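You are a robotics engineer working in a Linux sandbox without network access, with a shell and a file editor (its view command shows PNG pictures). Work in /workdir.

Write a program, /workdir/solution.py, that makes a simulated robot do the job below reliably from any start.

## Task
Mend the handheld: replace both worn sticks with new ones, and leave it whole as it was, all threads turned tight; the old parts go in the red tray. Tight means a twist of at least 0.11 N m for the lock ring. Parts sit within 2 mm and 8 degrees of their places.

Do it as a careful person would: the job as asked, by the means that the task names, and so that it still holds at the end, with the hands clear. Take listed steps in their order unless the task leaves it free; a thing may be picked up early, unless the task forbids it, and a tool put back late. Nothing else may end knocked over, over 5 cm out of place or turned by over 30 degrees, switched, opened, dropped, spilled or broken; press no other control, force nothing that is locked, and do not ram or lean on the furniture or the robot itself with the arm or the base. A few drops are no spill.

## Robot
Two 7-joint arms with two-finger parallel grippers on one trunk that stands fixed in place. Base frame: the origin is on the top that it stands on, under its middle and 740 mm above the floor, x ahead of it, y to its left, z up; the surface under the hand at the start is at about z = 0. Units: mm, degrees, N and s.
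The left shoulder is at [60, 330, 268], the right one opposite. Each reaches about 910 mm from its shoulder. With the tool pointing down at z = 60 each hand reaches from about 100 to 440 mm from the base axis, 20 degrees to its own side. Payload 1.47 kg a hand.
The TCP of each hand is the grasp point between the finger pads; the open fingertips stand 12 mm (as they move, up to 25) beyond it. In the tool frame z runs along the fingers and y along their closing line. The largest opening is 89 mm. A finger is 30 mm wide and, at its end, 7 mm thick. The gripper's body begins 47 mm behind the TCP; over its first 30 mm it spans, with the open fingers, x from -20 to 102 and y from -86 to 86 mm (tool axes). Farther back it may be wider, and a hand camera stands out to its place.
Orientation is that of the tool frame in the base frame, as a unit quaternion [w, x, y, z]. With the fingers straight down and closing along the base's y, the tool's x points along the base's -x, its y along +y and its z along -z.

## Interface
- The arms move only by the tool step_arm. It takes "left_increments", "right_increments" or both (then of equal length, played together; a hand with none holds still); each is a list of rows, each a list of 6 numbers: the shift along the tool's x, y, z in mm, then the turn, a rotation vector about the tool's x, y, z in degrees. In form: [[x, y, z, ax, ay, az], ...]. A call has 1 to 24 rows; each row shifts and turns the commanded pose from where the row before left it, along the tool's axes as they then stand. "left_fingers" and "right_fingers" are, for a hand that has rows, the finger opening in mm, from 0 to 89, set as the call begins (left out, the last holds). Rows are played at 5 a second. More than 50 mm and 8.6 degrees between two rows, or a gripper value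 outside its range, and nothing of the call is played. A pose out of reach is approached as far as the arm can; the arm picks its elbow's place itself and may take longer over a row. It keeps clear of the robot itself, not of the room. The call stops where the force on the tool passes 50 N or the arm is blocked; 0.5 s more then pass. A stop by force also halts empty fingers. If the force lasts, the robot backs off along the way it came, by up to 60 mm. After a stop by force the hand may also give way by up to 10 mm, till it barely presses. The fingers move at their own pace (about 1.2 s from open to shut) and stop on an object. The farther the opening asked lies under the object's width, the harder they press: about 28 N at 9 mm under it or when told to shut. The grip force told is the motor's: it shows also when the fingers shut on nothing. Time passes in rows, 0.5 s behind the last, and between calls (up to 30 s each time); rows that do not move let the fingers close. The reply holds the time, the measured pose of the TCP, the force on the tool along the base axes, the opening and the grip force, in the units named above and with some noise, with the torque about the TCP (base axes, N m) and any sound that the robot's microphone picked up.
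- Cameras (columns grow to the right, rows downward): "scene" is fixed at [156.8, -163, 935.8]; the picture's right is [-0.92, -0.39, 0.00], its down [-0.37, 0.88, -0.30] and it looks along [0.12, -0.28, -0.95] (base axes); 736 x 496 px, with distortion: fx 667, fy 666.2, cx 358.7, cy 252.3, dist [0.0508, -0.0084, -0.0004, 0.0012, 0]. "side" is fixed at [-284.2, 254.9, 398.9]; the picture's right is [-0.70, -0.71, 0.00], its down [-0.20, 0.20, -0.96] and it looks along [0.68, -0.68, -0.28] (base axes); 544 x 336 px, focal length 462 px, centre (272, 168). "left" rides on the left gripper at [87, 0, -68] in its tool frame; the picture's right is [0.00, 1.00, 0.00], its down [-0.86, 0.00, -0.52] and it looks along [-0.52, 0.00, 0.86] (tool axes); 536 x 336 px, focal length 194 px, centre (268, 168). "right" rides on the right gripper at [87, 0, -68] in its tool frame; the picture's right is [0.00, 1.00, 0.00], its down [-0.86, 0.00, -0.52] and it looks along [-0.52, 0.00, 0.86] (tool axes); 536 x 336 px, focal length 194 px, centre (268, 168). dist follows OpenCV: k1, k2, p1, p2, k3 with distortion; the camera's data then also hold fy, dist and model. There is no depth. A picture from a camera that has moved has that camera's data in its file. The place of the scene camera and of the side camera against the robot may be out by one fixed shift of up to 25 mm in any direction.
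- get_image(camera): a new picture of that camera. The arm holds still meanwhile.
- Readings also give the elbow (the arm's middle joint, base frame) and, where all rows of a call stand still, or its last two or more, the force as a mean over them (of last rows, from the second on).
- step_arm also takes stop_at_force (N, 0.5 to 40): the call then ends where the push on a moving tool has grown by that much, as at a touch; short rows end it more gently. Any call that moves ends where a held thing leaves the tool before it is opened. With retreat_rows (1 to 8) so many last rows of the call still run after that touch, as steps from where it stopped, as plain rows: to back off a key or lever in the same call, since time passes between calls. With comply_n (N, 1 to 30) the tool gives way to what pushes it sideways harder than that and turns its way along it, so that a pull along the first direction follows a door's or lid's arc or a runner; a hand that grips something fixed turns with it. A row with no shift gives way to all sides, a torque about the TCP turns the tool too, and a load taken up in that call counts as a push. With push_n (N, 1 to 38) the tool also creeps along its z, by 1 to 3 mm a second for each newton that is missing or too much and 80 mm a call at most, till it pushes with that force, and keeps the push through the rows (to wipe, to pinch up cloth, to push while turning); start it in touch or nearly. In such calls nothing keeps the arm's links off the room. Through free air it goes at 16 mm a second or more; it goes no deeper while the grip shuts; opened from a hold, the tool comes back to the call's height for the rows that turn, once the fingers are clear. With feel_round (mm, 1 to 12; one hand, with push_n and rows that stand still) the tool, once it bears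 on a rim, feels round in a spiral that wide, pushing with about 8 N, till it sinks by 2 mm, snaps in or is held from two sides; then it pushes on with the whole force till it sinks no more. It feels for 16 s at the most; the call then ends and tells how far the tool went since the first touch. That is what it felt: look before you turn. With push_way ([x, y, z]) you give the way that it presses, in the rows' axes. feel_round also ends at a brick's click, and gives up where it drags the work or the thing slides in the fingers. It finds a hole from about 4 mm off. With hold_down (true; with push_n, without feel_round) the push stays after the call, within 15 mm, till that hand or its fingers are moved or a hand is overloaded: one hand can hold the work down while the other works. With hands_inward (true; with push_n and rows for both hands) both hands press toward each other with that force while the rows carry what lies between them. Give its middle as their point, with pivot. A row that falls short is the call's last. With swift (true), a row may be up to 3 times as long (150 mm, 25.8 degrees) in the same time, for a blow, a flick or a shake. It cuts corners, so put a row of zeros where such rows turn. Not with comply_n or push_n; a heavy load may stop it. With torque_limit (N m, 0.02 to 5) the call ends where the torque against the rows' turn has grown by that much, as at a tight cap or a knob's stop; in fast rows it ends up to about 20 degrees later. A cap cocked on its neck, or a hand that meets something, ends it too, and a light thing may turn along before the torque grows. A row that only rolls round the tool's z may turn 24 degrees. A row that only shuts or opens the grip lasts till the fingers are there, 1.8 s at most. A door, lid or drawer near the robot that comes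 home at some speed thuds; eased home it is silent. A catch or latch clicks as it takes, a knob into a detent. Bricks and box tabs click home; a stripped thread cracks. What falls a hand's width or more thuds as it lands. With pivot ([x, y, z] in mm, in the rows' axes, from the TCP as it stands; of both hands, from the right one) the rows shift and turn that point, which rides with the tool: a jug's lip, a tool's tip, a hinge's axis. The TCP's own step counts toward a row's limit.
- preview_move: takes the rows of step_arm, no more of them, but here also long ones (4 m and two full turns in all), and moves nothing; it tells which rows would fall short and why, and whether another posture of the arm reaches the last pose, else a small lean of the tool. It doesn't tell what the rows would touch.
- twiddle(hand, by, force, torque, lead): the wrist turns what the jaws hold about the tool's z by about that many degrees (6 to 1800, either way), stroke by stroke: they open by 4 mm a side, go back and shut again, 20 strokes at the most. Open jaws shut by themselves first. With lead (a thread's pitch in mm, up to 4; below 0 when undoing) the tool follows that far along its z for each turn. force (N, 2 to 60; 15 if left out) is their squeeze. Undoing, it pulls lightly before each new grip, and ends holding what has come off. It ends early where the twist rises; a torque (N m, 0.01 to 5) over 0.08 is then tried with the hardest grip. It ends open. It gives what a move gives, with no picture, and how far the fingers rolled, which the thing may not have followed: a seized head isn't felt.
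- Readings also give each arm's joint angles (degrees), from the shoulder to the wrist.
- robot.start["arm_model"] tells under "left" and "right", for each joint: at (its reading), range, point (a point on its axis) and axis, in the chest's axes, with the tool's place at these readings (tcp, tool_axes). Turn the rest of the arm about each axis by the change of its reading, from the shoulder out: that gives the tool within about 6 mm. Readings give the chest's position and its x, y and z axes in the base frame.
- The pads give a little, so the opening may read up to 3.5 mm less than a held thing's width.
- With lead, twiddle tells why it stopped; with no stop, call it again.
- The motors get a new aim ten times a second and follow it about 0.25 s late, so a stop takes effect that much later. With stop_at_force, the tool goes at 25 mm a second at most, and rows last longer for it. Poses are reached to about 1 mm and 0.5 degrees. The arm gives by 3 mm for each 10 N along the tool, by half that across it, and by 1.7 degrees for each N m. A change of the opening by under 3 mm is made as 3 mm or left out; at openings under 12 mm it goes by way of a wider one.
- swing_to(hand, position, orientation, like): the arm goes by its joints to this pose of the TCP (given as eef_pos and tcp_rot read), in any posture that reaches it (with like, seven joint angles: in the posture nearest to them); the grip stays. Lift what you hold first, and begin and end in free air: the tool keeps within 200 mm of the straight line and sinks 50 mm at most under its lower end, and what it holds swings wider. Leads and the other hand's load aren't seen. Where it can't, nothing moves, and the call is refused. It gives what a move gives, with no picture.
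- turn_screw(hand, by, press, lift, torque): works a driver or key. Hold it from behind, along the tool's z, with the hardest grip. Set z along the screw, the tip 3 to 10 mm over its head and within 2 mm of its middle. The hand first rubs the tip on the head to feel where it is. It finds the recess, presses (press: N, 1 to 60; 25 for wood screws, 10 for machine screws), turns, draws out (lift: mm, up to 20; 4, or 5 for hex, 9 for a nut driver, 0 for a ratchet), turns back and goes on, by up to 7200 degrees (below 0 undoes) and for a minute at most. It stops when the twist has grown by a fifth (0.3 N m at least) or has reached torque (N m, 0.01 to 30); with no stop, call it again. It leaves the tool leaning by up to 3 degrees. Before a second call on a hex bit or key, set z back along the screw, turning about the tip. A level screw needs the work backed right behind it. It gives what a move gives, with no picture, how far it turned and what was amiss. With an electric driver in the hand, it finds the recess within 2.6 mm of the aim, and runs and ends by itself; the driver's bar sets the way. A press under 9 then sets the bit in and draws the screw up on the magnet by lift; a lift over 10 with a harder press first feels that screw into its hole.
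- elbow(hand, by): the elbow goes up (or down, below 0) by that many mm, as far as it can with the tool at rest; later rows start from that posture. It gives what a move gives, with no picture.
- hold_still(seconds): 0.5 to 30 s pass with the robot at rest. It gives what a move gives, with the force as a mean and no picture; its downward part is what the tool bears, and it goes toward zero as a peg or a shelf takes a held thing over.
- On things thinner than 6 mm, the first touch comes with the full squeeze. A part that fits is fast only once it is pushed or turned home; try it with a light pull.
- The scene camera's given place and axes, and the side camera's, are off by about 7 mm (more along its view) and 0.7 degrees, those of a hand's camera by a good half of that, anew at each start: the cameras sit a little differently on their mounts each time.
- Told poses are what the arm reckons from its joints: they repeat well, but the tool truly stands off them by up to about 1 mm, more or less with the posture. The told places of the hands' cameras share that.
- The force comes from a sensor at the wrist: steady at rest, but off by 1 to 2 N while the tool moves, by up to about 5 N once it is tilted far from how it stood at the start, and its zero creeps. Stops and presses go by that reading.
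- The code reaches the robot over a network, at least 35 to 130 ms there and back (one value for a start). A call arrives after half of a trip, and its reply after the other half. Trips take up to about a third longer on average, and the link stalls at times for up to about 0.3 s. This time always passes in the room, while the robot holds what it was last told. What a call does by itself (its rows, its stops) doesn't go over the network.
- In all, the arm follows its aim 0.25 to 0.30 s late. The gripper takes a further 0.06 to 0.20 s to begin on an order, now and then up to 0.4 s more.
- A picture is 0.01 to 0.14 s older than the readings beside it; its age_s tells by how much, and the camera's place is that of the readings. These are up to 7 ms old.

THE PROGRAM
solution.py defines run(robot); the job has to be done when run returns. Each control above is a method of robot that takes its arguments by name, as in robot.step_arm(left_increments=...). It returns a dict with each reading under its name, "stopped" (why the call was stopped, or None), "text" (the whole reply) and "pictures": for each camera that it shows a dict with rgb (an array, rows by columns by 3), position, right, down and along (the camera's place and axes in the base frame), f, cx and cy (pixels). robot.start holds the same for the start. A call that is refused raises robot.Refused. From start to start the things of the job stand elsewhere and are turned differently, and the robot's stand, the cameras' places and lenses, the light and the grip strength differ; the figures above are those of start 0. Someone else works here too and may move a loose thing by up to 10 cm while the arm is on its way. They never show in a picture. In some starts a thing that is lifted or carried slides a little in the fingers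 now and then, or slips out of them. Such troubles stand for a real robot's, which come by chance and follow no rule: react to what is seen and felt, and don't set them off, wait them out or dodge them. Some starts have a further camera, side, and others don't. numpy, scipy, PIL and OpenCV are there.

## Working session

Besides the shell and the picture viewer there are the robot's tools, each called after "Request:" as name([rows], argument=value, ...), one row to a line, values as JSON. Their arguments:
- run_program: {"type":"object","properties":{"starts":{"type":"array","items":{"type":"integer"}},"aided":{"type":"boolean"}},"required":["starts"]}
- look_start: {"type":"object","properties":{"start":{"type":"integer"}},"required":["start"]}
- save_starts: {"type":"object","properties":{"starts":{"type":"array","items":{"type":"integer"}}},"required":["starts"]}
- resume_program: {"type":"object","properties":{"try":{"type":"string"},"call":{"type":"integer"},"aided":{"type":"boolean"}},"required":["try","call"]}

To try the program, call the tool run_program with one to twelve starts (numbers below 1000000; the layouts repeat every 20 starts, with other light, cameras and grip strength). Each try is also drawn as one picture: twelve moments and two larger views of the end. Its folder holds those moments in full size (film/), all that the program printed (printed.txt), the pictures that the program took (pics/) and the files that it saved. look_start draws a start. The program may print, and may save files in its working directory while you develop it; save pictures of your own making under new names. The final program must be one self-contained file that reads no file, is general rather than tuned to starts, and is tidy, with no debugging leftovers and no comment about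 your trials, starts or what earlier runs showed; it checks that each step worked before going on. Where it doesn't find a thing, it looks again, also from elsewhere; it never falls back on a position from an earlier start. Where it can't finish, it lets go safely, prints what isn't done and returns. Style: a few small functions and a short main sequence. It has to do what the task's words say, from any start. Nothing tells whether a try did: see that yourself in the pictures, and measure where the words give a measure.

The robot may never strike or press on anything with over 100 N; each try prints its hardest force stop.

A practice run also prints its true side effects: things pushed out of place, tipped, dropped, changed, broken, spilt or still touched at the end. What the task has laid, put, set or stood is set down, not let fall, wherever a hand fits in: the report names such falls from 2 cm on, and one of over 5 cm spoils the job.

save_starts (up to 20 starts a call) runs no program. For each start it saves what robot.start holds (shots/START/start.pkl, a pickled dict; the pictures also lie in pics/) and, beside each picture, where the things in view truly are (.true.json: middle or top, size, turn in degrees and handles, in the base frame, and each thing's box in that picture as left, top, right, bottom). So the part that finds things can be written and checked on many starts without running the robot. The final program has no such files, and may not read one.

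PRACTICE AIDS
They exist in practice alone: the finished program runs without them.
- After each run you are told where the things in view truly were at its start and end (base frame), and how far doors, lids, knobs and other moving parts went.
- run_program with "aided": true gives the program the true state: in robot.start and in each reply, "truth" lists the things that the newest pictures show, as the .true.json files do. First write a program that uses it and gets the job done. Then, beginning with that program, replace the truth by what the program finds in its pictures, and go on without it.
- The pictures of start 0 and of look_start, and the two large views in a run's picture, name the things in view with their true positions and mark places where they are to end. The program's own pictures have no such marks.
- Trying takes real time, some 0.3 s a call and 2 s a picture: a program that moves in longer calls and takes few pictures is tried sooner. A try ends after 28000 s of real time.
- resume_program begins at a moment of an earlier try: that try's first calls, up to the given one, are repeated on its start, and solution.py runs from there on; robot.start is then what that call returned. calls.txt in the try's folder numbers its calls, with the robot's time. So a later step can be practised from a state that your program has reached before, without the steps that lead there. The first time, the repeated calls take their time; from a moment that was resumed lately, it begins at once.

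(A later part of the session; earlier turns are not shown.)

Request:
run_program(starts=[206,207,208,209,210,211,212,213,214,215,216,217], aided=true)

```text
start 206: the program ran to its end; ended at 495 s after 335 calls; force stops 0; side effects: none; picture: runs/023_start206/film.png
truly, at the start (base frame, mm): new stick middle [430.0, -103.0, 22.0], turned -80.0 degrees; new stick middle [439.0, -156.0, 22.0], turned -80.0 degrees; lock ring middle [292.0, -121.0, 33.0], turned -90.0 degrees; lock ring middle [292.0, -289.0, 33.0], turned -90.0 degrees; worn stick middle [290.0, -121.0, 32.0], turned -90.0 degrees; worn stick middle [290.0, -289.0, 32.0], turned -90.0 degrees; red tray top [411.0, -324.0, 4.0], turned 104.0 degrees; red tray middle [411.0, -324.0, 9.0], turned 104.0 degrees; handheld middle [280.0, -205.0, 20.0], turned -90.0 degrees; green tray middle [436.0, -129.0, 6.0], turned -80.0 degrees; blue plug middle [370.0, 45.0, 6.0], turned -180.0 degrees; red plug middle [327.0, 45.0, 6.0], turned -180.0 degrees; yellow plug middle [284.0, 45.0, 6.0], turned -180.0 degrees; green plug middle [241.0, 45.0, 6.0], turned -180.0 degrees; leaflet middle [606.0, -251.0, 133.0], turned -90.0 degrees; drift logger middle [488.0, 152.0, 33.0], turned -90.0 degrees
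truly, at the end (base frame, mm): new stick middle [290.0, -289.0, 32.0], turned -90.0 degrees; new stick middle [291.0, -121.0, 32.0], turned -90.0 degrees; lock ring middle [293.0, -121.0, 33.0], turned -88.0 degrees; lock ring middle [291.0, -289.0, 33.0], turned -83.0 degrees; worn stick middle [415.0, -350.0, 22.0], turned -136.0 degrees; worn stick middle [402.0, -302.0, 22.0], turned -104.0 degrees; red tray top [411.0, -324.0, 4.0], turned 104.0 degrees; handheld middle [280.0, -205.0, 20.0], turned -90.0 degrees; red tray middle [411.0, -324.0, 9.0], turned 104.0 degrees; green tray middle [436.0, -129.0, 6.0], turned -80.0 degrees; leaflet middle [606.0, -251.0, 133.0], turned -90.0 degrees; stick jig middle [488.0, 318.0, 45.0], turned -90.0 degrees; yellow plug middle [284.0, 45.0, 6.0], turned -180.0 degrees; red plug middle [327.0, 45.0, 6.0], turned -180.0 degrees; green plug middle [241.0, 45.0, 6.0], turned -180.0 degrees; blue plug middle [370.0, 45.0, 6.0], turned -180.0 degrees
 new [-1.8  0.8 32. ]y-90t0 lock[-0.8  0.8 33. ]y-83t0
 493.1 #054 fit_ring  -> None | p=[ 291.6 -289.5   85.2] yaw=-215 w=55.6 fz=0.1 tq=-0.02 | new [-1.6  0.5 32. ]y-90t0 lock[-0.6  0.5 33. ]y-83t0
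Both sticks are replaced and both lock rings are tight.
 494.1 #054 let_go  -> None | p=[ 291.5 -289.2   85.2] yaw=-215 w=55.6 fz=0.2 tq=-0.02 | new [-1.5  0.2 32. ]y-90t0 lock[-0.5  0.2 33. ]y-83t0

start 207: the program ran to its end; ended at 487 s after 329 calls; force stops 0; side effects: none; picture: runs/023_start207/film.png
truly, at the start (base frame, mm): new stick middle [403.0, -170.0, 22.0], turned -72.0 degrees; new stick middle [419.0, -222.0, 22.0], turned -72.0 degrees; lock ring middle [292.0, -221.0, 33.0], turned -90.0 degrees; lock ring middle [292.0, -389.0, 33.0], turned -90.0 degrees; worn stick middle [290.0, -221.0, 32.0], turned -90.0 degrees; worn stick middle [290.0, -389.0, 32.0], turned -90.0 degrees; red tray top [408.0, -363.0, 4.0], turned -100.0 degrees; drift logger middle [488.0, 52.0, 33.0], turned -90.0 degrees; red tray middle [408.0, -363.0, 9.0], turned -100.0 degrees; leaflet middle [604.0, -357.0, 133.0], turned -91.0 degrees; blue plug middle [370.0, -55.0, 6.0], turned -180.0 degrees; wiring chart middle [636.0, 135.0, 133.0], turned -90.0 degrees; red plug middle [327.0, -55.0, 6.0], turned -180.0 degrees; handheld middle [280.0, -305.0, 20.0], turned -90.0 degrees; yellow plug middle [284.0, -55.0, 6.0], turned -180.0 degrees; green tray middle [413.0, -195.0, 6.0], turned -72.0 degrees
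truly, at the end (base frame, mm): new stick middle [290.0, -390.0, 32.0], turned -90.0 degrees; new stick middle [290.0, -222.0, 32.0], turned -90.0 degrees; lock ring middle [293.0, -221.0, 33.0], turned -2.0 degrees; lock ring middle [292.0, -389.0, 33.0], turned -87.0 degrees; worn stick middle [401.0, -389.0, 22.0], turned -125.0 degrees; worn stick middle [411.0, -342.0, 22.0], turned -86.0 degrees; red tray top [408.0, -363.0, 4.0], turned -100.0 degrees; handheld middle [280.0, -305.0, 20.0], turned -90.0 degrees; red tray middle [408.0, -363.0, 9.0], turned -100.0 degrees; green tray middle [413.0, -195.0, 6.0], turned -72.0 degrees; leaflet middle [604.0, -357.0, 133.0], turned -91.0 degrees; stick jig middle [488.0, 218.0, 45.0], turned -90.0 degrees; yellow plug middle [284.0, -55.0, 6.0], turned -180.0 degrees; red plug middle [327.0, -55.0, 6.0], turned -180.0 degrees; green plug middle [241.0, -55.0, 6.0], turned -180.0 degrees; blue plug middle [370.0, -55.0, 6.0], turned -180.0 degrees
.0 | new [-2.1 -0.2 32. ]y-90t0 lock[-0.1  0.8 33. ]y-87t0
 484.5 #054 fit_ring  -> None | p=[ 292.8 -390.    85.3] yaw=-239 w=55.6 fz=0.0 tq=0.0 | new [-2.8  0.  32. ]y-90t0 lock[-0.8  1.  33. ]y-87t0
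Both sticks are replaced and both lock rings are tight.
 485.4 #054 let_go  -> None | p=[ 292.7 -389.8   85.3] yaw=-239 w=55.6 fz=0.0 tq=0.0 | new [-2.7 -0.2 32. ]y-90t0 lock[-0.7  0.8 33. ]y-87t0

start 208: the program ran to its end; ended at 471 s after 329 calls; force stops 0; side effects: none; picture: runs/023_start208/film.png
truly, at the start (base frame, mm): new stick middle [435.0, -102.0, 22.0], turned -109.0 degrees; new stick middle [417.0, -153.0, 22.0], turned -109.0 degrees; lock ring middle [292.0, -121.0, 33.0], turned -90.0 degrees; lock ring middle [292.0, -289.0, 33.0], turned -90.0 degrees; worn stick middle [290.0, -121.0, 32.0], turned -90.0 degrees; worn stick middle [290.0, -289.0, 32.0], turned -90.0 degrees; red tray top [412.0, -326.0, 4.0], turned -170.0 degrees; green tray middle [428.0, -128.0, 6.0], turned -109.0 degrees; leaflet middle [611.0, -265.0, 133.0], turned -89.0 degrees; blue plug middle [370.0, 45.0, 6.0], turned -180.0 degrees; red plug middle [327.0, 45.0, 6.0], turned -180.0 degrees; handheld middle [280.0, -205.0, 20.0], turned -90.0 degrees; red tray middle [412.0, -326.0, 9.0], turned -170.0 degrees; drift logger middle [488.0, 152.0, 33.0], turned -90.0 degrees; yellow plug middle [284.0, 45.0, 6.0], turned -180.0 degrees; green plug middle [241.0, 45.0, 6.0], turned -180.0 degrees
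truly, at the end (base frame, mm): new stick middle [291.0, -120.0, 32.0], turned -90.0 degrees; new stick middle [290.0, -289.0, 32.0], turned -90.0 degrees; lock ring middle [293.0, -121.0, 33.0], turned -100.0 degrees; lock ring middle [291.0, -289.0, 33.0], turned -85.0 degrees; worn stick middle [384.0, -331.0, 22.0], turned -136.0 degrees; worn stick middle [433.0, -323.0, 22.0], turned -104.0 degrees; red tray top [412.0, -326.0, 4.0], turned -170.0 degrees; handheld middle [280.0, -205.0, 20.0], turned -90.0 degrees; red tray middle [412.0, -326.0, 9.0], turned -170.0 degrees; green tray middle [428.0, -128.0, 6.0], turned -109.0 degrees; leaflet middle [611.0, -265.0, 133.0], turned -89.0 degrees; stick jig middle [488.0, 318.0, 45.0], turned -90.0 degrees; yellow plug middle [284.0, 45.0, 6.0], turned -180.0 degrees; red plug middle [327.0, 45.0, 6.0], turned -180.0 degrees; green plug middle [241.0, 45.0, 6.0], turned -180.0 degrees; blue plug middle [370.0, 45.0, 6.0], turned -180.0 degrees
 | new [-0.9 -0.5 32. ]y-90t0 lock[ 0.1 -0.5 33. ]y-85t0
 469.2 #054 fit_ring  -> None | p=[ 290.8 -288.6   85.2] yaw=-215 w=55.5 fz=0.3 tq=0.0 | new [-0.8 -0.4 32. ]y-90t0 lock[ 0.2 -0.4 33. ]y-85t0
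Both sticks are replaced and both lock rings are tight.
 470.1 #054 let_go  -> None | p=[ 290.6 -288.7   84.9] yaw=-215 w=55.5 fz=0.4 tq=-0.01 | new [-0.6 -0.3 32. ]y-90t0 lock[ 0.4 -0.3 33. ]y-85t0

start 209: the program ran to its end; ended at 505 s after 345 calls; force stops 0; side effects: none; picture: runs/023_start209/film.png
truly, at the start (base frame, mm): new stick middle [394.0, -142.0, 22.0], turned -90.0 degrees; new stick middle [394.0, -196.0, 22.0], turned -90.0 degrees; lock ring middle [292.0, -171.0, 33.0], turned -90.0 degrees; lock ring middle [292.0, -339.0, 33.0], turned -90.0 degrees; worn stick middle [290.0, -171.0, 32.0], turned -90.0 degrees; worn stick middle [290.0, -339.0, 32.0], turned -90.0 degrees; red tray top [407.0, -310.0, 4.0], turned -90.0 degrees; blue plug middle [370.0, -4.0, 6.0], turned -180.0 degrees; drift logger middle [488.0, 102.0, 33.0], turned -90.0 degrees; green tray middle [396.0, -169.0, 6.0], turned -90.0 degrees; red plug middle [327.0, -4.0, 6.0], turned -180.0 degrees; leaflet middle [583.0, -265.0, 133.0], turned -96.0 degrees; yellow plug middle [284.0, -4.0, 6.0], turned -180.0 degrees; green plug middle [241.0, -4.0, 6.0], turned -180.0 degrees; wiring chart middle [636.0, 185.0, 133.0], turned -90.0 degrees; handheld middle [280.0, -255.0, 20.0], turned -90.0 degrees
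truly, at the end (base frame, mm): new stick middle [291.0, -171.0, 32.0], turned -90.0 degrees; new stick middle [290.0, -339.0, 32.0], turned -90.0 degrees; lock ring middle [293.0, -171.0, 33.0], turned -87.0 degrees; lock ring middle [292.0, -339.0, 33.0], turned -3.0 degrees; worn stick middle [404.0, -338.0, 22.0], turned -126.0 degrees; worn stick middle [406.0, -287.0, 22.0], turned -90.0 degrees; red tray top [407.0, -310.0, 4.0], turned -90.0 degrees; handheld middle [280.0, -255.0, 20.0], turned -90.0 degrees; red tray middle [407.0, -310.0, 9.0], turned -90.0 degrees; green tray middle [396.0, -169.0, 6.0], turned -90.0 degrees; leaflet middle [583.0, -265.0, 133.0], turned -96.0 degrees; stick jig middle [488.0, 268.0, 45.0], turned -90.0 degrees; yellow plug middle [284.0, -4.0, 6.0], turned -180.0 degrees; red plug middle [327.0, -4.0, 6.0], turned -180.0 degrees; green plug middle [241.0, -4.0, 6.0], turned -180.0 degrees; blue plug middle [370.0, -4.0, 6.0], turned -180.0 degrees
2 | new [-2.3  1.4 32. ]y-90t0 lock[-0.3  1.4 33. ]y-3t0
 502.9 #057 fit_ring  -> None | p=[ 292.1 -340.3   84.4] yaw=-228 w=55.7 fz=1.0 tq=-0.02 | new [-2.1  1.3 32. ]y-90t0 lock[-0.1  1.3 33. ]y-3t0
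Both sticks are replaced and both lock rings are tight.
 503.8 #057 let_go  -> None | p=[ 292.3 -340.4   84.8] yaw=-228 w=55.7 fz=1.1 tq=-0.02 | new [-2.3  1.4 32. ]y-90t0 lock[-0.3  1.4 33. ]y-3t0

start 210: the program ran to its end; ended at 533 s after 362 calls; force stops 0; side effects: none; picture: runs/023_start210/film.png
truly, at the start (base frame, mm): new stick middle [383.0, -161.0, 22.0], turned -90.0 degrees; new stick middle [383.0, -215.0, 22.0], turned -90.0 degrees; lock ring middle [242.0, -221.0, 33.0], turned -90.0 degrees; lock ring middle [242.0, -389.0, 33.0], turned -90.0 degrees; worn stick middle [240.0, -221.0, 32.0], turned -90.0 degrees; worn stick middle [240.0, -389.0, 32.0], turned -90.0 degrees; red tray top [384.0, -391.0, 4.0], turned 31.0 degrees; wiring chart middle [586.0, 135.0, 133.0], turned -90.0 degrees; drift logger middle [438.0, 52.0, 33.0], turned -90.0 degrees; stick jig middle [438.0, 218.0, 45.0], turned -90.0 degrees; blue plug middle [320.0, -55.0, 6.0], turned -180.0 degrees; green tray middle [385.0, -188.0, 6.0], turned -90.0 degrees; leaflet middle [581.0, -369.0, 133.0], turned -90.0 degrees; red tray middle [384.0, -391.0, 9.0], turned 31.0 degrees; red plug middle [277.0, -55.0, 6.0], turned -180.0 degrees; yellow plug middle [234.0, -55.0, 6.0], turned -180.0 degrees
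truly, at the end (base frame, mm): new stick middle [240.0, -221.0, 32.0], turned -90.0 degrees; new stick middle [240.0, -389.0, 32.0], turned -90.0 degrees; lock ring middle [243.0, -221.0, 33.0], turned -87.0 degrees; lock ring middle [242.0, -389.0, 33.0], turned -106.0 degrees; worn stick middle [358.0, -406.0, 22.0], turned -136.0 degrees; worn stick middle [404.0, -380.0, 22.0], turned -88.0 degrees; red tray top [384.0, -391.0, 4.0], turned 31.0 degrees; handheld middle [230.0, -305.0, 20.0], turned -90.0 degrees; red tray middle [384.0, -391.0, 9.0], turned 31.0 degrees; green tray middle [385.0, -188.0, 6.0], turned -90.0 degrees; leaflet middle [581.0, -369.0, 133.0], turned -90.0 degrees; stick jig middle [438.0, 218.0, 45.0], turned -90.0 degrees; yellow plug middle [234.0, -55.0, 6.0], turned -180.0 degrees; red plug middle [277.0, -55.0, 6.0], turned -180.0 degrees; green plug middle [191.0, -55.0, 6.0], turned -180.0 degrees; blue plug middle [320.0, -55.0, 6.0], turned -180.0 degrees
w [-1.5  0.5 32. ]y-90t0 lock[ 0.5  0.5 33. ]y-106t0
 531.2 #067 fit_ring  -> None | p=[ 241.3 -390.3   85.4] yaw=-243 w=55.7 fz=-0.4 tq=-0.01 | new [-1.3  1.3 32. ]y-90t0 lock[ 0.7  1.3 33. ]y-106t0
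Both sticks are replaced and both lock rings are tight.
 532.2 #067 let_go  -> None | p=[ 241.2 -390.2   85.4] yaw=-243 w=55.7 fz=-0.3 tq=0.0 | new [-1.2  1.2 32. ]y-90t0 lock[ 0.8  1.2 33. ]y-106t0

start 211: the program ran to its end; ended at 139 s after 96 calls; force stops 0; side effects: none; picture: runs/023_start211/film.png
truly, at the start (base frame, mm): new stick middle [295.0, -164.0, 22.0], turned -86.0 degrees; new stick middle [299.0, -218.0, 22.0], turned -86.0 degrees; lock ring middle [192.0, -221.0, 33.0], turned -90.0 degrees; lock ring middle [192.0, -389.0, 33.0], turned -90.0 degrees; worn stick middle [190.0, -221.0, 32.0], turned -90.0 degrees; worn stick middle [190.0, -389.0, 32.0], turned -90.0 degrees; red tray top [301.0, -410.0, 4.0], turned -90.0 degrees; leaflet middle [464.0, -340.0, 133.0], turned -88.0 degrees; drift logger middle [388.0, 52.0, 33.0], turned -90.0 degrees; wiring chart middle [536.0, 135.0, 133.0], turned -90.0 degrees; red tray middle [301.0, -410.0, 9.0], turned -90.0 degrees; blue plug middle [270.0, -55.0, 6.0], turned -180.0 degrees; green tray middle [299.0, -191.0, 6.0], turned -86.0 degrees; red plug middle [227.0, -55.0, 6.0], turned -180.0 degrees; handheld middle [180.0, -305.0, 20.0], turned -90.0 degrees; yellow plug middle [184.0, -55.0, 6.0], turned -180.0 degrees
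truly, at the end (base frame, mm): new stick middle [295.0, -164.0, 22.0], turned -86.0 degrees; new stick middle [299.0, -218.0, 22.0], turned -86.0 degrees; lock ring middle [169.0, -131.0, 6.0], turned -112.0 degrees; lock ring middle [193.0, -389.0, 33.0], turned -90.0 degrees; worn stick middle [190.0, -222.0, 32.0], turned -90.0 degrees; worn stick middle [191.0, -390.0, 32.0], turned -90.0 degrees; red tray top [301.0, -410.0, 4.0], turned -90.0 degrees; handheld middle [180.0, -305.0, 20.0], turned -90.0 degrees; red tray middle [301.0, -410.0, 9.0], turned -90.0 degrees; green tray middle [299.0, -191.0, 6.0], turned -86.0 degrees; leaflet middle [464.0, -340.0, 133.0], turned -88.0 degrees; yellow plug middle [184.0, -55.0, 6.0], turned -180.0 degrees; red plug middle [227.0, -55.0, 6.0], turned -180.0 degrees; green plug middle [141.0, -55.0, 6.0], turned -180.0 degrees; blue plug middle [270.0, -55.0, 6.0], turned -180.0 degrees; stick jig middle [388.0, 218.0, 45.0], turned -90.0 degrees
o not fit round the lock ring
 136.5 #019 let_go  -> None | p=[ 184.3 -307.2  113.9] yaw=-249 w=55.4 fz=-0.2 tq=0.01 | 
Stopped: take_off_ring failed. Not done: take_off_ring (right), bin_worn_stick (left), bin_worn_stick (right), fit_new_stick (left), fit_new_stick (right), fit_ring (left), fit_ring (right)
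 137.4 #019 let_go  -> None | p=[ 184.3 -307.2  113.8] yaw=-249 w=55.4 fz=-0.1 tq=0.0 |

start 212: the program ran to its end; ended at 460 s after 323 calls; force stops 0; side effects: none; picture: runs/023_start212/film.png
truly, at the start (base frame, mm): new stick middle [348.0, -74.0, 22.0], turned -85.0 degrees; new stick middle [353.0, -127.0, 22.0], turned -85.0 degrees; lock ring middle [242.0, -121.0, 33.0], turned -90.0 degrees; lock ring middle [242.0, -289.0, 33.0], turned -90.0 degrees; worn stick middle [240.0, -121.0, 32.0], turned -90.0 degrees; worn stick middle [240.0, -289.0, 32.0], turned -90.0 degrees; red tray top [378.0, -336.0, 4.0], turned -109.0 degrees; red tray middle [378.0, -336.0, 9.0], turned -109.0 degrees; handheld middle [230.0, -205.0, 20.0], turned -90.0 degrees; green tray middle [353.0, -100.0, 6.0], turned -85.0 degrees; blue plug middle [320.0, 46.0, 6.0], turned -180.0 degrees; red plug middle [277.0, 46.0, 6.0], turned -180.0 degrees; leaflet middle [559.0, -251.0, 133.0], turned -92.0 degrees; drift logger middle [438.0, 152.0, 33.0], turned -90.0 degrees; yellow plug middle [234.0, 46.0, 6.0], turned -180.0 degrees; green plug middle [191.0, 46.0, 6.0], turned -180.0 degrees
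truly, at the end (base frame, mm): new stick middle [239.0, -289.0, 32.0], turned -91.0 degrees; new stick middle [240.0, -120.0, 32.0], turned -90.0 degrees; lock ring middle [243.0, -121.0, 33.0], turned -85.0 degrees; lock ring middle [241.0, -289.0, 33.0], turned 0.0 degrees; worn stick middle [368.0, -360.0, 22.0], turned -145.0 degrees; worn stick middle [384.0, -313.0, 22.0], turned -108.0 degrees; red tray top [378.0, -336.0, 4.0], turned -109.0 degrees; handheld middle [230.0, -204.0, 20.0], turned -90.0 degrees; red tray middle [378.0, -336.0, 9.0], turned -109.0 degrees; green tray middle [353.0, -100.0, 6.0], turned -85.0 degrees; leaflet middle [559.0, -251.0, 133.0], turned -92.0 degrees; stick jig middle [438.0, 318.0, 45.0], turned -90.0 degrees; drift logger middle [438.0, 152.0, 33.0], turned -90.0 degrees; yellow plug middle [234.0, 46.0, 6.0], turned -180.0 degrees; red plug middle [277.0, 46.0, 6.0], turned -180.0 degrees; wiring chart middle [586.0, 235.0, 133.0], turned -90.0 degrees
q=0.0 | new [-2.6 -0.9 32. ]y-91t0 lock[-0.6 -0.9 33. ]y0t0
 457.9 #054 fit_ring  -> None | p=[ 241.6 -288.3   84.9] yaw=-212 w=55.9 fz=-0.3 tq=0.0 | new [-2.6 -0.7 32. ]y-91t0 lock[-0.6 -0.7 33. ]y0t0
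Both sticks are replaced and both lock rings are tight.
 458.7 #054 let_go  -> None | p=[ 241.5 -288.2   85.1] yaw=-212 w=55.9 fz=-0.3 tq=0.01 | new [-2.5 -0.8 32. ]y-91t0 lock[-0.5 -0.8 33. ]y0t0

start 213: the program ran to its end; ended at 468 s after 328 calls; force stops 0; side effects: none; picture: runs/023_start213/film.png
truly, at the start (base frame, mm): new stick middle [305.0, -76.0, 22.0], turned -93.0 degrees; new stick middle [302.0, -130.0, 22.0], turned -93.0 degrees; lock ring middle [192.0, -121.0, 33.0], turned -90.0 degrees; lock ring middle [192.0, -289.0, 33.0], turned -90.0 degrees; worn stick middle [190.0, -121.0, 32.0], turned -90.0 degrees; worn stick middle [190.0, -289.0, 32.0], turned -90.0 degrees; red tray top [289.0, -251.0, 4.0], turned -80.0 degrees; leaflet middle [475.0, -247.0, 133.0], turned -86.0 degrees; drift logger middle [388.0, 152.0, 33.0], turned -90.0 degrees; wiring chart middle [536.0, 235.0, 133.0], turned -90.0 degrees; green tray middle [305.0, -103.0, 6.0], turned -93.0 degrees; blue plug middle [270.0, 45.0, 6.0], turned -180.0 degrees; red plug middle [227.0, 45.0, 6.0], turned -180.0 degrees; red tray middle [289.0, -251.0, 9.0], turned -80.0 degrees; yellow plug middle [184.0, 45.0, 6.0], turned -180.0 degrees; stick jig middle [388.0, 318.0, 45.0], turned -90.0 degrees
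truly, at the end (base frame, mm): new stick middle [190.0, -120.0, 32.0], turned -91.0 degrees; new stick middle [189.0, -289.0, 32.0], turned -91.0 degrees; lock ring middle [193.0, -121.0, 33.0], turned 23.0 degrees; lock ring middle [191.0, -289.0, 33.0], turned -82.0 degrees; worn stick middle [292.0, -278.0, 22.0], turned -134.0 degrees; worn stick middle [284.0, -230.0, 22.0], turned -94.0 degrees; red tray top [289.0, -251.0, 4.0], turned -80.0 degrees; handheld middle [180.0, -205.0, 20.0], turned -90.0 degrees; red tray middle [289.0, -251.0, 9.0], turned -80.0 degrees; green tray middle [305.0, -103.0, 6.0], turned -93.0 degrees; leaflet middle [475.0, -247.0, 133.0], turned -86.0 degrees; stick jig middle [388.0, 318.0, 45.0], turned -90.0 degrees; wiring chart middle [536.0, 235.0, 133.0], turned -90.0 degrees; drift logger middle [388.0, 152.0, 33.0], turned -90.0 degrees; yellow plug middle [184.0, 45.0, 6.0], turned -180.0 degrees; red plug middle [227.0, 45.0, 6.0], turned -180.0 degrees
 | new [-2.7 -0.4 32. ]y-91t0 lock[-0.7 -0.4 33. ]y-82t0
 466.3 #054 fit_ring  -> None | p=[ 192.3 -288.9   84.7] yaw=-208 w=55.5 fz=-0.9 tq=0.0 | new [-3.3 -0.1 32. ]y-91t0 lock[-1.3 -0.1 33. ]y-82t0
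Both sticks are replaced and both lock rings are tight.
 467.1 #054 let_go  -> None | p=[ 191.9 -288.9   84.6] yaw=-208 w=55.5 fz=-0.7 tq=0.0 | new [-2.9 -0.1 32. ]y-91t0 lock[-0.9 -0.1 33. ]y-82t0

start 214: the program ran to its end; ended at 499 s after 348 calls; force stops 0; side effects: none; picture: runs/023_start214/film.png
truly, at the start (base frame, mm): new stick middle [383.0, -72.0, 22.0], turned -71.0 degrees; new stick middle [400.0, -124.0, 22.0], turned -71.0 degrees; lock ring middle [242.0, -121.0, 33.0], turned -90.0 degrees; lock ring middle [242.0, -289.0, 33.0], turned -90.0 degrees; worn stick middle [240.0, -121.0, 32.0], turned -90.0 degrees; worn stick middle [240.0, -289.0, 32.0], turned -90.0 degrees; red tray top [368.0, -250.0, 4.0], turned 52.0 degrees; green tray middle [393.0, -97.0, 6.0], turned -71.0 degrees; blue plug middle [320.0, 46.0, 6.0], turned -180.0 degrees; red plug middle [277.0, 46.0, 6.0], turned -180.0 degrees; leaflet middle [571.0, -264.0, 133.0], turned -92.0 degrees; drift logger middle [438.0, 152.0, 33.0], turned -90.0 degrees; red tray middle [368.0, -250.0, 9.0], turned 52.0 degrees; yellow plug middle [234.0, 46.0, 6.0], turned -180.0 degrees; handheld middle [230.0, -205.0, 20.0], turned -90.0 degrees; green plug middle [191.0, 46.0, 6.0], turned -180.0 degrees
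truly, at the end (base frame, mm): new stick middle [241.0, -121.0, 32.0], turned -90.0 degrees; new stick middle [239.0, -289.0, 32.0], turned -93.0 degrees; lock ring middle [243.0, -121.0, 33.0], turned -91.0 degrees; lock ring middle [241.0, -289.0, 33.0], turned -84.0 degrees; worn stick middle [351.0, -271.0, 22.0], turned -125.0 degrees; worn stick middle [381.0, -233.0, 22.0], turned -93.0 degrees; red tray top [368.0, -250.0, 4.0], turned 52.0 degrees; handheld middle [230.0, -205.0, 20.0], turned -90.0 degrees; red tray middle [368.0, -250.0, 9.0], turned 52.0 degrees; green tray middle [393.0, -97.0, 6.0], turned -71.0 degrees; leaflet middle [571.0, -264.0, 133.0], turned -92.0 degrees; stick jig middle [438.0, 318.0, 45.0], turned -90.0 degrees; drift logger middle [438.0, 152.0, 33.0], turned -90.0 degrees; yellow plug middle [234.0, 46.0, 6.0], turned -180.0 degrees; wiring chart middle [586.0, 235.0, 133.0], turned -90.0 degrees; red plug middle [277.0, 46.0, 6.0], turned -180.0 degrees
 | new [-2.5 -0.4 32. ]y-93t0 lock[-0.5 -0.4 33. ]y-84t0
 497.2 #058 fit_ring  -> None | p=[ 240.9 -289.4   85.2] yaw=-212 w=55.7 fz=-0.2 tq=0.0 | new [-1.9  0.4 32. ]y-93t0 lock[ 0.1  0.4 33. ]y-84t0
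Both sticks are replaced and both lock rings are tight.
 498.1 #058 let_go  -> None | p=[ 241.  -289.3   85.2] yaw=-212 w=55.7 fz=-0.1 tq=0.0 | new [-2.   0.3 32. ]y-93t0 lock[ 0.   0.3 33. ]y-84t0

start 215: the program ran to its end; ended at 482 s after 320 calls; force stops 0; side effects: none; picture: runs/023_start215/film.png
truly, at the start (base frame, mm): new stick middle [341.0, -77.0, 22.0], turned -83.0 degrees; new stick middle [348.0, -131.0, 22.0], turned -83.0 degrees; lock ring middle [242.0, -121.0, 33.0], turned -90.0 degrees; lock ring middle [242.0, -289.0, 33.0], turned -90.0 degrees; worn stick middle [240.0, -121.0, 32.0], turned -90.0 degrees; worn stick middle [240.0, -289.0, 32.0], turned -90.0 degrees; red tray top [357.0, -260.0, 4.0], turned -90.0 degrees; red tray middle [357.0, -260.0, 9.0], turned -90.0 degrees; handheld middle [230.0, -205.0, 20.0], turned -90.0 degrees; leaflet middle [514.0, -226.0, 133.0], turned -88.0 degrees; green tray middle [346.0, -104.0, 6.0], turned -83.0 degrees; blue plug middle [320.0, 46.0, 6.0], turned -180.0 degrees; red plug middle [277.0, 46.0, 6.0], turned -180.0 degrees; drift logger middle [438.0, 152.0, 33.0], turned -90.0 degrees; yellow plug middle [234.0, 46.0, 6.0], turned -180.0 degrees; green plug middle [191.0, 46.0, 6.0], turned -180.0 degrees
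truly, at the end (base frame, mm): new stick middle [240.0, -289.0, 32.0], turned -90.0 degrees; new stick middle [241.0, -122.0, 32.0], turned -89.0 degrees; lock ring middle [243.0, -121.0, 33.0], turned -90.0 degrees; lock ring middle [242.0, -289.0, 33.0], turned -86.0 degrees; worn stick middle [354.0, -286.0, 22.0], turned -131.0 degrees; worn stick middle [355.0, -237.0, 22.0], turned -95.0 degrees; red tray top [357.0, -260.0, 4.0], turned -90.0 degrees; handheld middle [230.0, -205.0, 20.0], turned -90.0 degrees; red tray middle [357.0, -260.0, 9.0], turned -90.0 degrees; green tray middle [346.0, -104.0, 6.0], turned -83.0 degrees; leaflet middle [514.0, -226.0, 133.0], turned -88.0 degrees; stick jig middle [438.0, 318.0, 45.0], turned -90.0 degrees; drift logger middle [438.0, 152.0, 33.0], turned -90.0 degrees; yellow plug middle [234.0, 46.0, 6.0], turned -180.0 degrees; wiring chart middle [586.0, 235.0, 133.0], turned -90.0 degrees; red plug middle [277.0, 46.0, 6.0], turned -180.0 degrees
 new [-1.7  0.4 32. ]y-90t0 lock[ 0.3  0.4 33. ]y-86t0
 479.4 #054 fit_ring  -> None | p=[ 241.4 -289.4   85. ] yaw=-212 w=56.0 fz=-1.0 tq=0.01 | new [-1.4  0.4 32. ]y-90t0 lock[ 0.6  0.4 33. ]y-86t0
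Both sticks are replaced and both lock rings are tight.
 480.4 #054 let_go  -> None | p=[ 241.5 -289.3   85.1] yaw=-212 w=56.0 fz=-1.0 tq=0.01 | new [-1.5  0.3 32. ]y-90t0 lock[ 0.5  0.3 33. ]y-86t0

start 216: the program ran to its end; ended at 739 s after 473 calls; force stops 0; side effects: none; picture: runs/023_start216/film.png
truly, at the start (base frame, mm): new stick middle [407.0, -118.0, 22.0], turned -98.0 degrees; new stick middle [399.0, -172.0, 22.0], turned -98.0 degrees; lock ring middle [292.0, -171.0, 33.0], turned -90.0 degrees; lock ring middle [292.0, -339.0, 33.0], turned -90.0 degrees; worn stick middle [290.0, -171.0, 32.0], turned -90.0 degrees; worn stick middle [290.0, -339.0, 32.0], turned -90.0 degrees; red tray top [396.0, -337.0, 4.0], turned -94.0 degrees; drift logger middle [488.0, 102.0, 33.0], turned -90.0 degrees; wiring chart middle [636.0, 185.0, 133.0], turned -90.0 degrees; leaflet middle [571.0, -261.0, 133.0], turned -87.0 degrees; blue plug middle [370.0, -4.0, 6.0], turned -180.0 degrees; green tray middle [405.0, -145.0, 6.0], turned -98.0 degrees; red plug middle [327.0, -4.0, 6.0], turned -180.0 degrees; yellow plug middle [284.0, -4.0, 6.0], turned -180.0 degrees; red tray middle [396.0, -337.0, 9.0], turned -94.0 degrees; stick jig middle [488.0, 268.0, 45.0], turned -90.0 degrees
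truly, at the end (base frame, mm): new stick middle [290.0, -338.0, 32.0], turned -92.0 degrees; new stick middle [291.0, -170.0, 32.0], turned -90.0 degrees; lock ring middle [293.0, -170.0, 33.0], turned -82.0 degrees; lock ring middle [291.0, -338.0, 33.0], turned 0.0 degrees; worn stick middle [391.0, -363.0, 22.0], turned -131.0 degrees; worn stick middle [397.0, -315.0, 22.0], turned -94.0 degrees; red tray top [396.0, -337.0, 4.0], turned -94.0 degrees; handheld middle [280.0, -254.0, 20.0], turned -90.0 degrees; red tray middle [396.0, -337.0, 9.0], turned -94.0 degrees; green tray middle [405.0, -145.0, 6.0], turned -98.0 degrees; leaflet middle [571.0, -261.0, 133.0], turned -87.0 degrees; stick jig middle [488.0, 268.0, 45.0], turned -90.0 degrees; yellow plug middle [284.0, -4.0, 6.0], turned -180.0 degrees; red plug middle [327.0, -4.0, 6.0], turned -180.0 degrees; green plug middle [241.0, -4.0, 6.0], turned -180.0 degrees; blue plug middle [370.0, -4.0, 6.0], turned -180.0 degrees
5 tq=0.0 | new [-1.6  0.3 32. ]y-92t0 lock[-0.6  0.3 33. ]y0t0
 736.9 #060 fit_ring  -> None | p=[ 291.7 -338.3   85.4] yaw=-227 w=55.6 fz=0.5 tq=0.0 | new [-1.7  0.3 32. ]y-92t0 lock[-0.7  0.3 33. ]y0t0
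Both sticks are replaced and both lock rings are tight.
 737.9 #060 let_go  -> None | p=[ 291.7 -338.3   85.4] yaw=-227 w=55.6 fz=0.5 tq=0.0 | new [-1.7  0.3 32. ]y-92t0 lock[-0.7  0.3 33. ]y0t0

start 217: the program ran to its end; ended at 500 s after 342 calls; force stops 0; side effects: none; picture: runs/023_start217/film.png
truly, at the start (base frame, mm): new stick middle [360.0, -78.0, 22.0], turned -97.0 degrees; new stick middle [353.0, -131.0, 22.0], turned -97.0 degrees; lock ring middle [242.0, -121.0, 33.0], turned -90.0 degrees; lock ring middle [242.0, -289.0, 33.0], turned -90.0 degrees; worn stick middle [240.0, -121.0, 32.0], turned -90.0 degrees; worn stick middle [240.0, -289.0, 32.0], turned -90.0 degrees; red tray top [363.0, -280.0, 4.0], turned -86.0 degrees; leaflet middle [537.0, -216.0, 133.0], turned -94.0 degrees; green tray middle [358.0, -105.0, 6.0], turned -97.0 degrees; drift logger middle [438.0, 152.0, 33.0], turned -90.0 degrees; blue plug middle [320.0, 46.0, 6.0], turned -180.0 degrees; red plug middle [277.0, 46.0, 6.0], turned -180.0 degrees; yellow plug middle [234.0, 46.0, 6.0], turned -180.0 degrees; red tray middle [363.0, -280.0, 9.0], turned -86.0 degrees; wiring chart middle [586.0, 235.0, 133.0], turned -90.0 degrees; handheld middle [230.0, -205.0, 20.0], turned -90.0 degrees
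truly, at the end (base frame, mm): new stick middle [241.0, -121.0, 32.0], turned -90.0 degrees; new stick middle [239.0, -288.0, 32.0], turned -91.0 degrees; lock ring middle [243.0, -121.0, 33.0], turned -64.0 degrees; lock ring middle [241.0, -289.0, 33.0], turned -114.0 degrees; worn stick middle [362.0, -306.0, 22.0], turned -132.0 degrees; worn stick middle [358.0, -257.0, 22.0], turned -97.0 degrees; red tray top [363.0, -280.0, 4.0], turned -86.0 degrees; handheld middle [230.0, -204.0, 20.0], turned -90.0 degrees; red tray middle [363.0, -280.0, 9.0], turned -86.0 degrees; green tray middle [358.0, -105.0, 6.0], turned -97.0 degrees; leaflet middle [537.0, -216.0, 133.0], turned -94.0 degrees; stick jig middle [438.0, 318.0, 45.0], turned -90.0 degrees; drift logger middle [438.0, 152.0, 33.0], turned -90.0 degrees; yellow plug middle [234.0, 46.0, 6.0], turned -180.0 degrees; wiring chart middle [586.0, 235.0, 133.0], turned -90.0 degrees; red plug middle [277.0, 46.0, 6.0], turned -180.0 degrees
ew [-2.2  0.3 32. ]y-91t0 lock[-0.2 -0.7 33. ]y-114t0
 497.4 #057 fit_ring  -> None | p=[ 240.7 -289.2   85.2] yaw=-212 w=55.7 fz=-0.5 tq=0.01 | new [-1.7  1.2 32. ]y-91t0 lock[ 0.3  0.2 33. ]y-114t0
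Both sticks are replaced and both lock rings are tight.
 498.4 #057 let_go  -> None | p=[ 240.5 -289.2   85.1] yaw=-212 w=55.7 fz=-0.4 tq=0.0 | new [-1.5  1.2 32. ]y-91t0 lock[ 0.5  0.2 33. ]y-114t0
```

```bash
cd /workdir; for d in runs/023*; do echo "== $d"; grep -E "RAISED|!!|CRASH|wiggle" $d/printed.txt | cut -c1-220; done; grep -h twists runs/023_start20[6-9]/printed.txt
```

```text
== runs/023_start206
== runs/023_start207
== runs/023_start208
== runs/023_start209
== runs/023_start210
 422.0 #059 .pick RAISED Setback('the lock ring is not in the fingers') | p=[ 281.5 -117.1   27.2] yaw=-136 w=29.5 fz=0.0 tq=0.0 | 
 422.0 #059 fit_ring RAISED Setback('the lock ring is not in the fingers') | p=[ 281.5 -117.1   27.2] yaw=-136 w=29.5 fz=0.0 tq=0.0 | 
== runs/023_start211
  99.0 #013 .unscrew RAISED Setback('the fingers do not fit round the lock ring') | p=[ 184.3 -306.5  115.4] yaw=-249 w=55.4 fz=0.0 tq=-0.01 | 
  99.0 #013 take_off_ring RAISED Setback('the fingers do not fit round the lock ring') | p=[ 184.3 -306.5  115.4] yaw=-249 w=55.4 fz=0.0 tq=-0.01 | 
 110.7 #015 .unscrew RAISED Setback('the fingers do not fit round the lock ring') | p=[ 184.3 -307.   115.1] yaw=-249 w=55.4 fz=-0.2 tq=0.0 | 
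 110.7 #015 take_off_ring RAISED Setback('the fingers do not fit round the lock ring') | p=[ 184.3 -307.   115.1] yaw=-249 w=55.4 fz=-0.2 tq=0.0 | 
 123.0 #017 .unscrew RAISED Setback('the fingers do not fit round the lock ring') | p=[ 184.2 -307.   114.6] yaw=-249 w=55.4 fz=-0.3 tq=0.0 | 
 123.0 #017 take_off_ring RAISED Setback('the fingers do not fit round the lock ring') | p=[ 184.2 -307.   114.6] yaw=-249 w=55.4 fz=-0.3 tq=0.0 | 
 135.7 #019 .unscrew RAISED Setback('the fingers do not fit round the lock ring') | p=[ 184.3 -307.2  114. ] yaw=-249 w=55.4 fz=-0.3 tq=-0.01 | 
 135.7 #019 take_off_ring RAISED Setback('the fingers do not fit round the lock ring') | p=[ 184.3 -307.2  114. ] yaw=-249 w=55.4 fz=-0.3 tq=-0.01 | 
== runs/023_start212
== runs/023_start213
== runs/023_start214
 270.6 #042 .wiggle  -> None | p=[ 241.3 -287.5   70.3] yaw=-132 w=17.7 fz=3.8 tq=0.01 | new [-1.3 -1.5 37. ]y-99t1
 289.5 #044 .wiggle  -> None | p=[ 242.2 -288.1   63.9] yaw=-132 w=17.7 fz=4.0 tq=0.16 | new [-1.2 -0.9 32. ]y-96t0
== runs/023_start215
== runs/023_start216
  77.5 #008 ..!! stopped in row 1 (right hand): the held thing left the tool; the commanded pose is now the measured one [] | p=[ 296.5 -166.3   87.3] yaw=-100 w=29.6 fz=0.5 tq=0.0 | lock[-3.5 -4.7 36. ]y-82t0 worn[-5.5 
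  77.5 #008 .parking_spot RAISED Setback('the lock ring is not in the fingers') | p=[ 296.5 -166.3   87.3] yaw=-100 w=29.6 fz=0.5 tq=0.0 | lock[-3.5 -4.7 36. ]y-82t0 worn[-5.5 -5.7 32. ]y-90t0
  77.5 #008 take_off_ring RAISED Setback('the lock ring is not in the fingers') | p=[ 296.5 -166.3   87.3] yaw=-100 w=29.6 fz=0.5 tq=0.0 | lock[-3.5 -4.7 36. ]y-82t0 worn[-5.5 -5.7 32. ]y-90t0
 168.2 #010 ..!! stopped in row 1 (right hand): the held thing left the tool; the commanded pose is now the measured one [] | p=[ 293.7 -170.5   65.9] yaw=-191 w=30.0 fz=0.6 tq=0.0 | lock[-1.7 -0.5 36. ]y-80t0 worn[-3.7 
 168.2 #010 .unscrew RAISED Setback('stopped in row 1 (right hand): the held thing left the tool; the commanded pose is now the measured one') | p=[ 293.7 -170.5   65.9] yaw=-191 w=30.0 fz=0.6 tq=0.0 | lock[-1.7 -0.5 36.
 168.2 #010 take_off_ring RAISED Setback('stopped in row 1 (right hand): the held thing left the tool; the commanded pose is now the measured one') | p=[ 293.7 -170.5   65.9] yaw=-191 w=30.0 fz=0.6 tq=0.0 | lock[-1.7 -0.
 270.6 #012 ..!! stopped in row 7 (right hand): the held thing left the tool; the commanded pose is now the measured one [] | p=[ 292.5 -172.1   66.2] yaw=-100 w=30.4 fz=1.1 tq=0.01 | lock[-0.5  1.1 36. ]y-79t0 worn[-2.5
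 270.6 #012 .unscrew RAISED Setback('stopped in row 7 (right hand): the held thing left the tool; the commanded pose is now the measured one') | p=[ 292.5 -172.1   66.2] yaw=-100 w=30.4 fz=1.1 tq=0.01 | lock[-0.5  1.1 36
 270.6 #012 take_off_ring RAISED Setback('stopped in row 7 (right hand): the held thing left the tool; the commanded pose is now the measured one') | p=[ 292.5 -172.1   66.2] yaw=-100 w=30.4 fz=1.1 tq=0.01 | lock[-0.5  1
== runs/023_start217
twists -183:0.0 -183:-0.04 -183:0.02 -183:0.0 -183:-0.02 -183:-0.02 -183:0.0 -168:-0.11S -108:0.0 -109:0.1 -111:0.08 -112:0.13 -114:0.14 -115:0.15 -117:0.15 -118:0.18 -120:0.16 -121:0.11 -123:0.01 -124:0.01 -126:0.04 -127:0.12 -129:0.16 -130:0.13 -132:0.13 -133:0.19 -135:0.37
twists -215:0.02 -215:-0.03 -215:0.01 -215:-0.01 -215:0.01 -215:0.01 -215:-0.02 -202:-0.13S -112:-0.03 -114:0.08 -115:0.08 -117:0.03 -118:0.14 -120:0.16 -121:0.17 -123:0.14 -124:0.15 -126:0.15 -127:0.18 -129:0.13 -130:0.37
twists -200:0.03 -200:-0.02 -200:-0.01 -200:0.0 -200:-0.02 -200:0.01 -200:-0.01 -186:-0.05S -96:0.02 -97:0.14 -99:0.16 -100:0.16 -102:0.16 -103:0.19 -105:0.19 -106:0.19 -108:0.2
twists -239:0.03 -239:0.0 -239:0.03 -239:0.02 -239:0.02 -239:0.03 -239:0.04 -222:-0.12S -162:0.03 -164:0.13 -165:0.16 -167:0.16 -168:0.16 -170:0.17 -171:0.15 -173:0.17 -174:0.19 -176:0.16 -177:0.26
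twists -183:0.02 -183:0.04 -183:0.03 -183:0.02 -183:0.03 -183:0.03 -183:0.03 -183:0.06 -101:-0.07S -101:0.0 -103:0.11 -104:0.15 -106:0.14 -107:0.17 -109:0.18 -110:0.17 -112:0.18 -113:0.19 -115:0.2
twists -215:0.02 -215:-0.02 -215:0.04 -215:0.0 -215:0.03 -215:-0.03 -215:0.03 -204:-0.06S -114:-0.03 -115:0.09 -117:0.09 -118:0.12 -120:0.12 -121:0.15 -123:0.15 -124:0.17 -126:0.14 -127:0.12 -129:0.17 -130:0.2
twists -191:0.02 -191:0.02 -191:0.0 -191:0.01 -191:-0.02 -191:0.01 -191:0.01 -178:-0.15S -88:-0.01 -90:0.11 -91:0.16 -93:0.13 -94:0.18 -96:0.14 -97:0.18 -99:0.18 -100:0.12 -102:0.17 -103:0.33
twists -227:0.0 -227:0.04 -227:0.03 -227:0.03 -227:0.03 -227:0.04 -227:0.01 -208:-0.1S -148:0.01 -149:0.1 -151:0.09 -152:0.08 -154:0.11 -155:0.12 -157:0.11 -158:0.15 -160:0.14 -161:0.15 -163:0.17 -164:0.14 -166:0.16 -167:0.19 -169:0.33
```

```bash
cd /workdir && cut -c1-220 runs/023_start211/printed.txt | head -50
```

```text
  14.3 #000 unfold  -> None | p=[ 290.5 -277.6  201.1] yaw=-2 w=56.2 fz=0.0 tq=0.0 | 
  27.9 #006 survey  -> ([array([ 191.7, -221.1]), array([ 192.4, -389. ])], np.float64(0.2394814596739394), array([-1.1,  1.8, -1.5, -0.2, -0.2, -0.2])) | p=[ 191.3 -220.9   83.8] yaw=-95 w=56.2 fz=0.0 tq=0.0 | lock[ 0.7
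  32.1 #008 .locate lock -> [ 191.9 -221.1   38. ] | p=[ 191.8 -221.2   84.1] yaw=-185 w=56.2 fz=0.5 tq=0.01 | lock[ 0.1  0.1 33. ]y-90t0 worn[-1.9  0.1 32. ]y-90t0
  36.2 #008 ..touch  -> 54.0 | p=[ 192.1 -220.8   54. ] yaw=-185 w=56.2 fz=0.6 tq=0.0 | lock[-0.1 -0.2 33. ]y-90t0 worn[-2.1 -0.2 32. ]y-90t0
  74.5 #008 ..comes_free  -> True | p=[ 191.5 -221.3   61.9] yaw=-95 w=43.6 fz=-0.3 tq=0.0 | lock[ 0.5  0.3 39. ]y-88t0 worn[-1.5 -0.7 32. ]y-90t0
  76.0 #008 .unscrew  -> None | p=[ 191.7 -221.4   87.8] yaw=-95 w=43.6 fz=0.0 tq=-0.01 | lock[ 0.3 -0.6 65. ]y-88t0 worn[-1.7 -0.6 32. ]y-90t0
  77.0 #009 .parking_spot  -> [ 169.4 -131.1] | p=[ 221.5 -180.    88.1] yaw=-90 w=43.6 fz=-0.3 tq=0.01 | lock[-0.5 -1.  65. ]y-83t0
  82.6 #009 ..touch  -> 29.0 | p=[ 168.9 -131.    29. ] yaw=-119 w=43.6 fz=0.6 tq=0.0 | lock[0.1 0.  6. ]y-112t0
  85.0 #009 .set_down  -> None | p=[ 168.3 -131.2   85.3] yaw=-119 w=55.4 fz=-0.4 tq=0.0 | lock[0.7 0.2 6. ]y-112t0
  90.2 #011 .locate lock -> [ 168.7 -131.5    9.9] | p=[ 168.8 -131.1   84.9] yaw=-164 w=55.4 fz=0.0 tq=-0.01 | lock[0.3 0.5 6. ]y-112t0
  90.2 #011 take_off_ring  -> [ 168.7 -131.5    9.9] | p=[ 168.8 -131.1   84.9] yaw=-164 w=55.4 fz=0.0 tq=-0.01 | lock[0.2 0.1 6. ]y-112t0
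  93.8 #013 .locate lock -> [ 193.5 -388.8   38.8] | p=[ 184.2 -306.8   84.7] yaw=-249 w=55.4 fz=0.3 tq=0.0 | lock[-0.5 -0.2 33. ]y-90t0 worn[-2.5 -1.2 32. ]y-90t0
  97.9 #013 ..touch  -> 84.8 | p=[ 184.4 -306.8   84.8] yaw=-249 w=55.4 fz=0.2 tq=0.0 | 
  99.0 #013 .unscrew RAISED Setback('the fingers do not fit round the lock ring') | p=[ 184.3 -306.5  115.4] yaw=-249 w=55.4 fz=0.0 tq=-0.01 | 
  99.0 #013 take_off_ring RAISED Setback('the fingers do not fit round the lock ring') | p=[ 184.3 -306.5  115.4] yaw=-249 w=55.4 fz=0.0 tq=-0.01 | 
take_off_ring: the fingers do not fit round the lock ring
  99.8 #013 let_go  -> None | p=[ 184.4 -306.5  115.2] yaw=-249 w=55.4 fz=-0.3 tq=0.0 | 
 103.3 #015 .locate lock -> [ 192.9 -389.4   38.3] | p=[ 184.8 -306.5  115.2] yaw=-159 w=55.4 fz=-0.1 tq=0.0 | lock[ 0.1  0.4 33. ]y-90t0 worn[-1.9 -0.6 32. ]y-90t0
 109.6 #015 ..touch  -> 84.3 | p=[ 184.3 -306.7   84.3] yaw=-249 w=55.4 fz=0.1 tq=-0.01 | 
 110.7 #015 .unscrew RAISED Setback('the fingers do not fit round the lock ring') | p=[ 184.3 -307.   115.1] yaw=-249 w=55.4 fz=-0.2 tq=0.0 | 
 110.7 #015 take_off_ring RAISED Setback('the fingers do not fit round the lock ring') | p=[ 184.3 -307.   115.1] yaw=-249 w=55.4 fz=-0.2 tq=0.0 | 
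take_off_ring: the fingers do not fit round the lock ring
 111.6 #015 let_go  -> None | p=[ 184.3 -306.9  114.8] yaw=-249 w=55.4 fz=-0.3 tq=0.0 | 
 115.7 #017 .locate lock -> [ 193.1 -388.9   38.9] | p=[ 184.5 -306.9  114.6] yaw=-159 w=55.4 fz=-0.1 tq=0.01 | lock[-0.1 -0.1 33. ]y-90t0 worn[-2.1 -1.1 32. ]y-90t0
 122.0 #017 ..touch  -> 83.4 | p=[ 184.6 -307.2   83.4] yaw=-249 w=55.4 fz=0.1 tq=0.01 | 
 123.0 #017 .unscrew RAISED Setback('the fingers do not fit round the lock ring') | p=[ 184.2 -307.   114.6] yaw=-249 w=55.4 fz=-0.3 tq=0.0 | 
 123.0 #017 take_off_ring RAISED Setback('the fingers do not fit round the lock ring') | p=[ 184.2 -307.   114.6] yaw=-249 w=55.4 fz=-0.3 tq=0.0 | 
take_off_ring: the fingers do not fit round the lock ring
 123.9 #017 let_go  -> None | p=[ 184.3 -307.   114.3] yaw=-249 w=55.4 fz=0.0 tq=0.01 | 
 128.0 #019 .locate lock -> [ 192.8 -389.2   38.3] | p=[ 185.  -307.3  114.5] yaw=-159 w=55.4 fz=0.1 tq=0.0 | lock[ 0.2  0.2 33. ]y-90t0 worn[-1.8 -0.8 32. ]y-90t0
 134.4 #019 ..touch  -> 84.0 | p=[ 184.6 -307.3   84. ] yaw=-249 w=55.4 fz=0.1 tq=0.01 | 
 135.7 #019 .unscrew RAISED Setback('the fingers do not fit round the lock ring') | p=[ 184.3 -307.2  114. ] yaw=-249 w=55.4 fz=-0.3 tq=-0.01 | 
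 135.7 #019 take_off_ring RAISED Setback('the fingers do not fit round the lock ring') | p=[ 184.3 -307.2  114. ] yaw=-249 w=55.4 fz=-0.3 tq=-0.01 | 
take_off_ring: the fingers do not fit round the lock ring
 136.5 #019 let_go  -> None | p=[ 184.3 -307.2  113.9] yaw=-249 w=55.4 fz=-0.2 tq=0.01 | 
Stopped: take_off_ring failed. Not done: take_off_ring (right), bin_worn_stick (left), bin_worn_stick (right), fit_new_stick (left), fit_new_stick (right), fit_ring (left), fit_ring (right)
 137.4 #019 let_go  -> None | p=[ 184.3 -307.2  113.8] yaw=-249 w=55.4 fz=-0.1 tq=0.0 | 
                                                                                                                                                                                                                            
```

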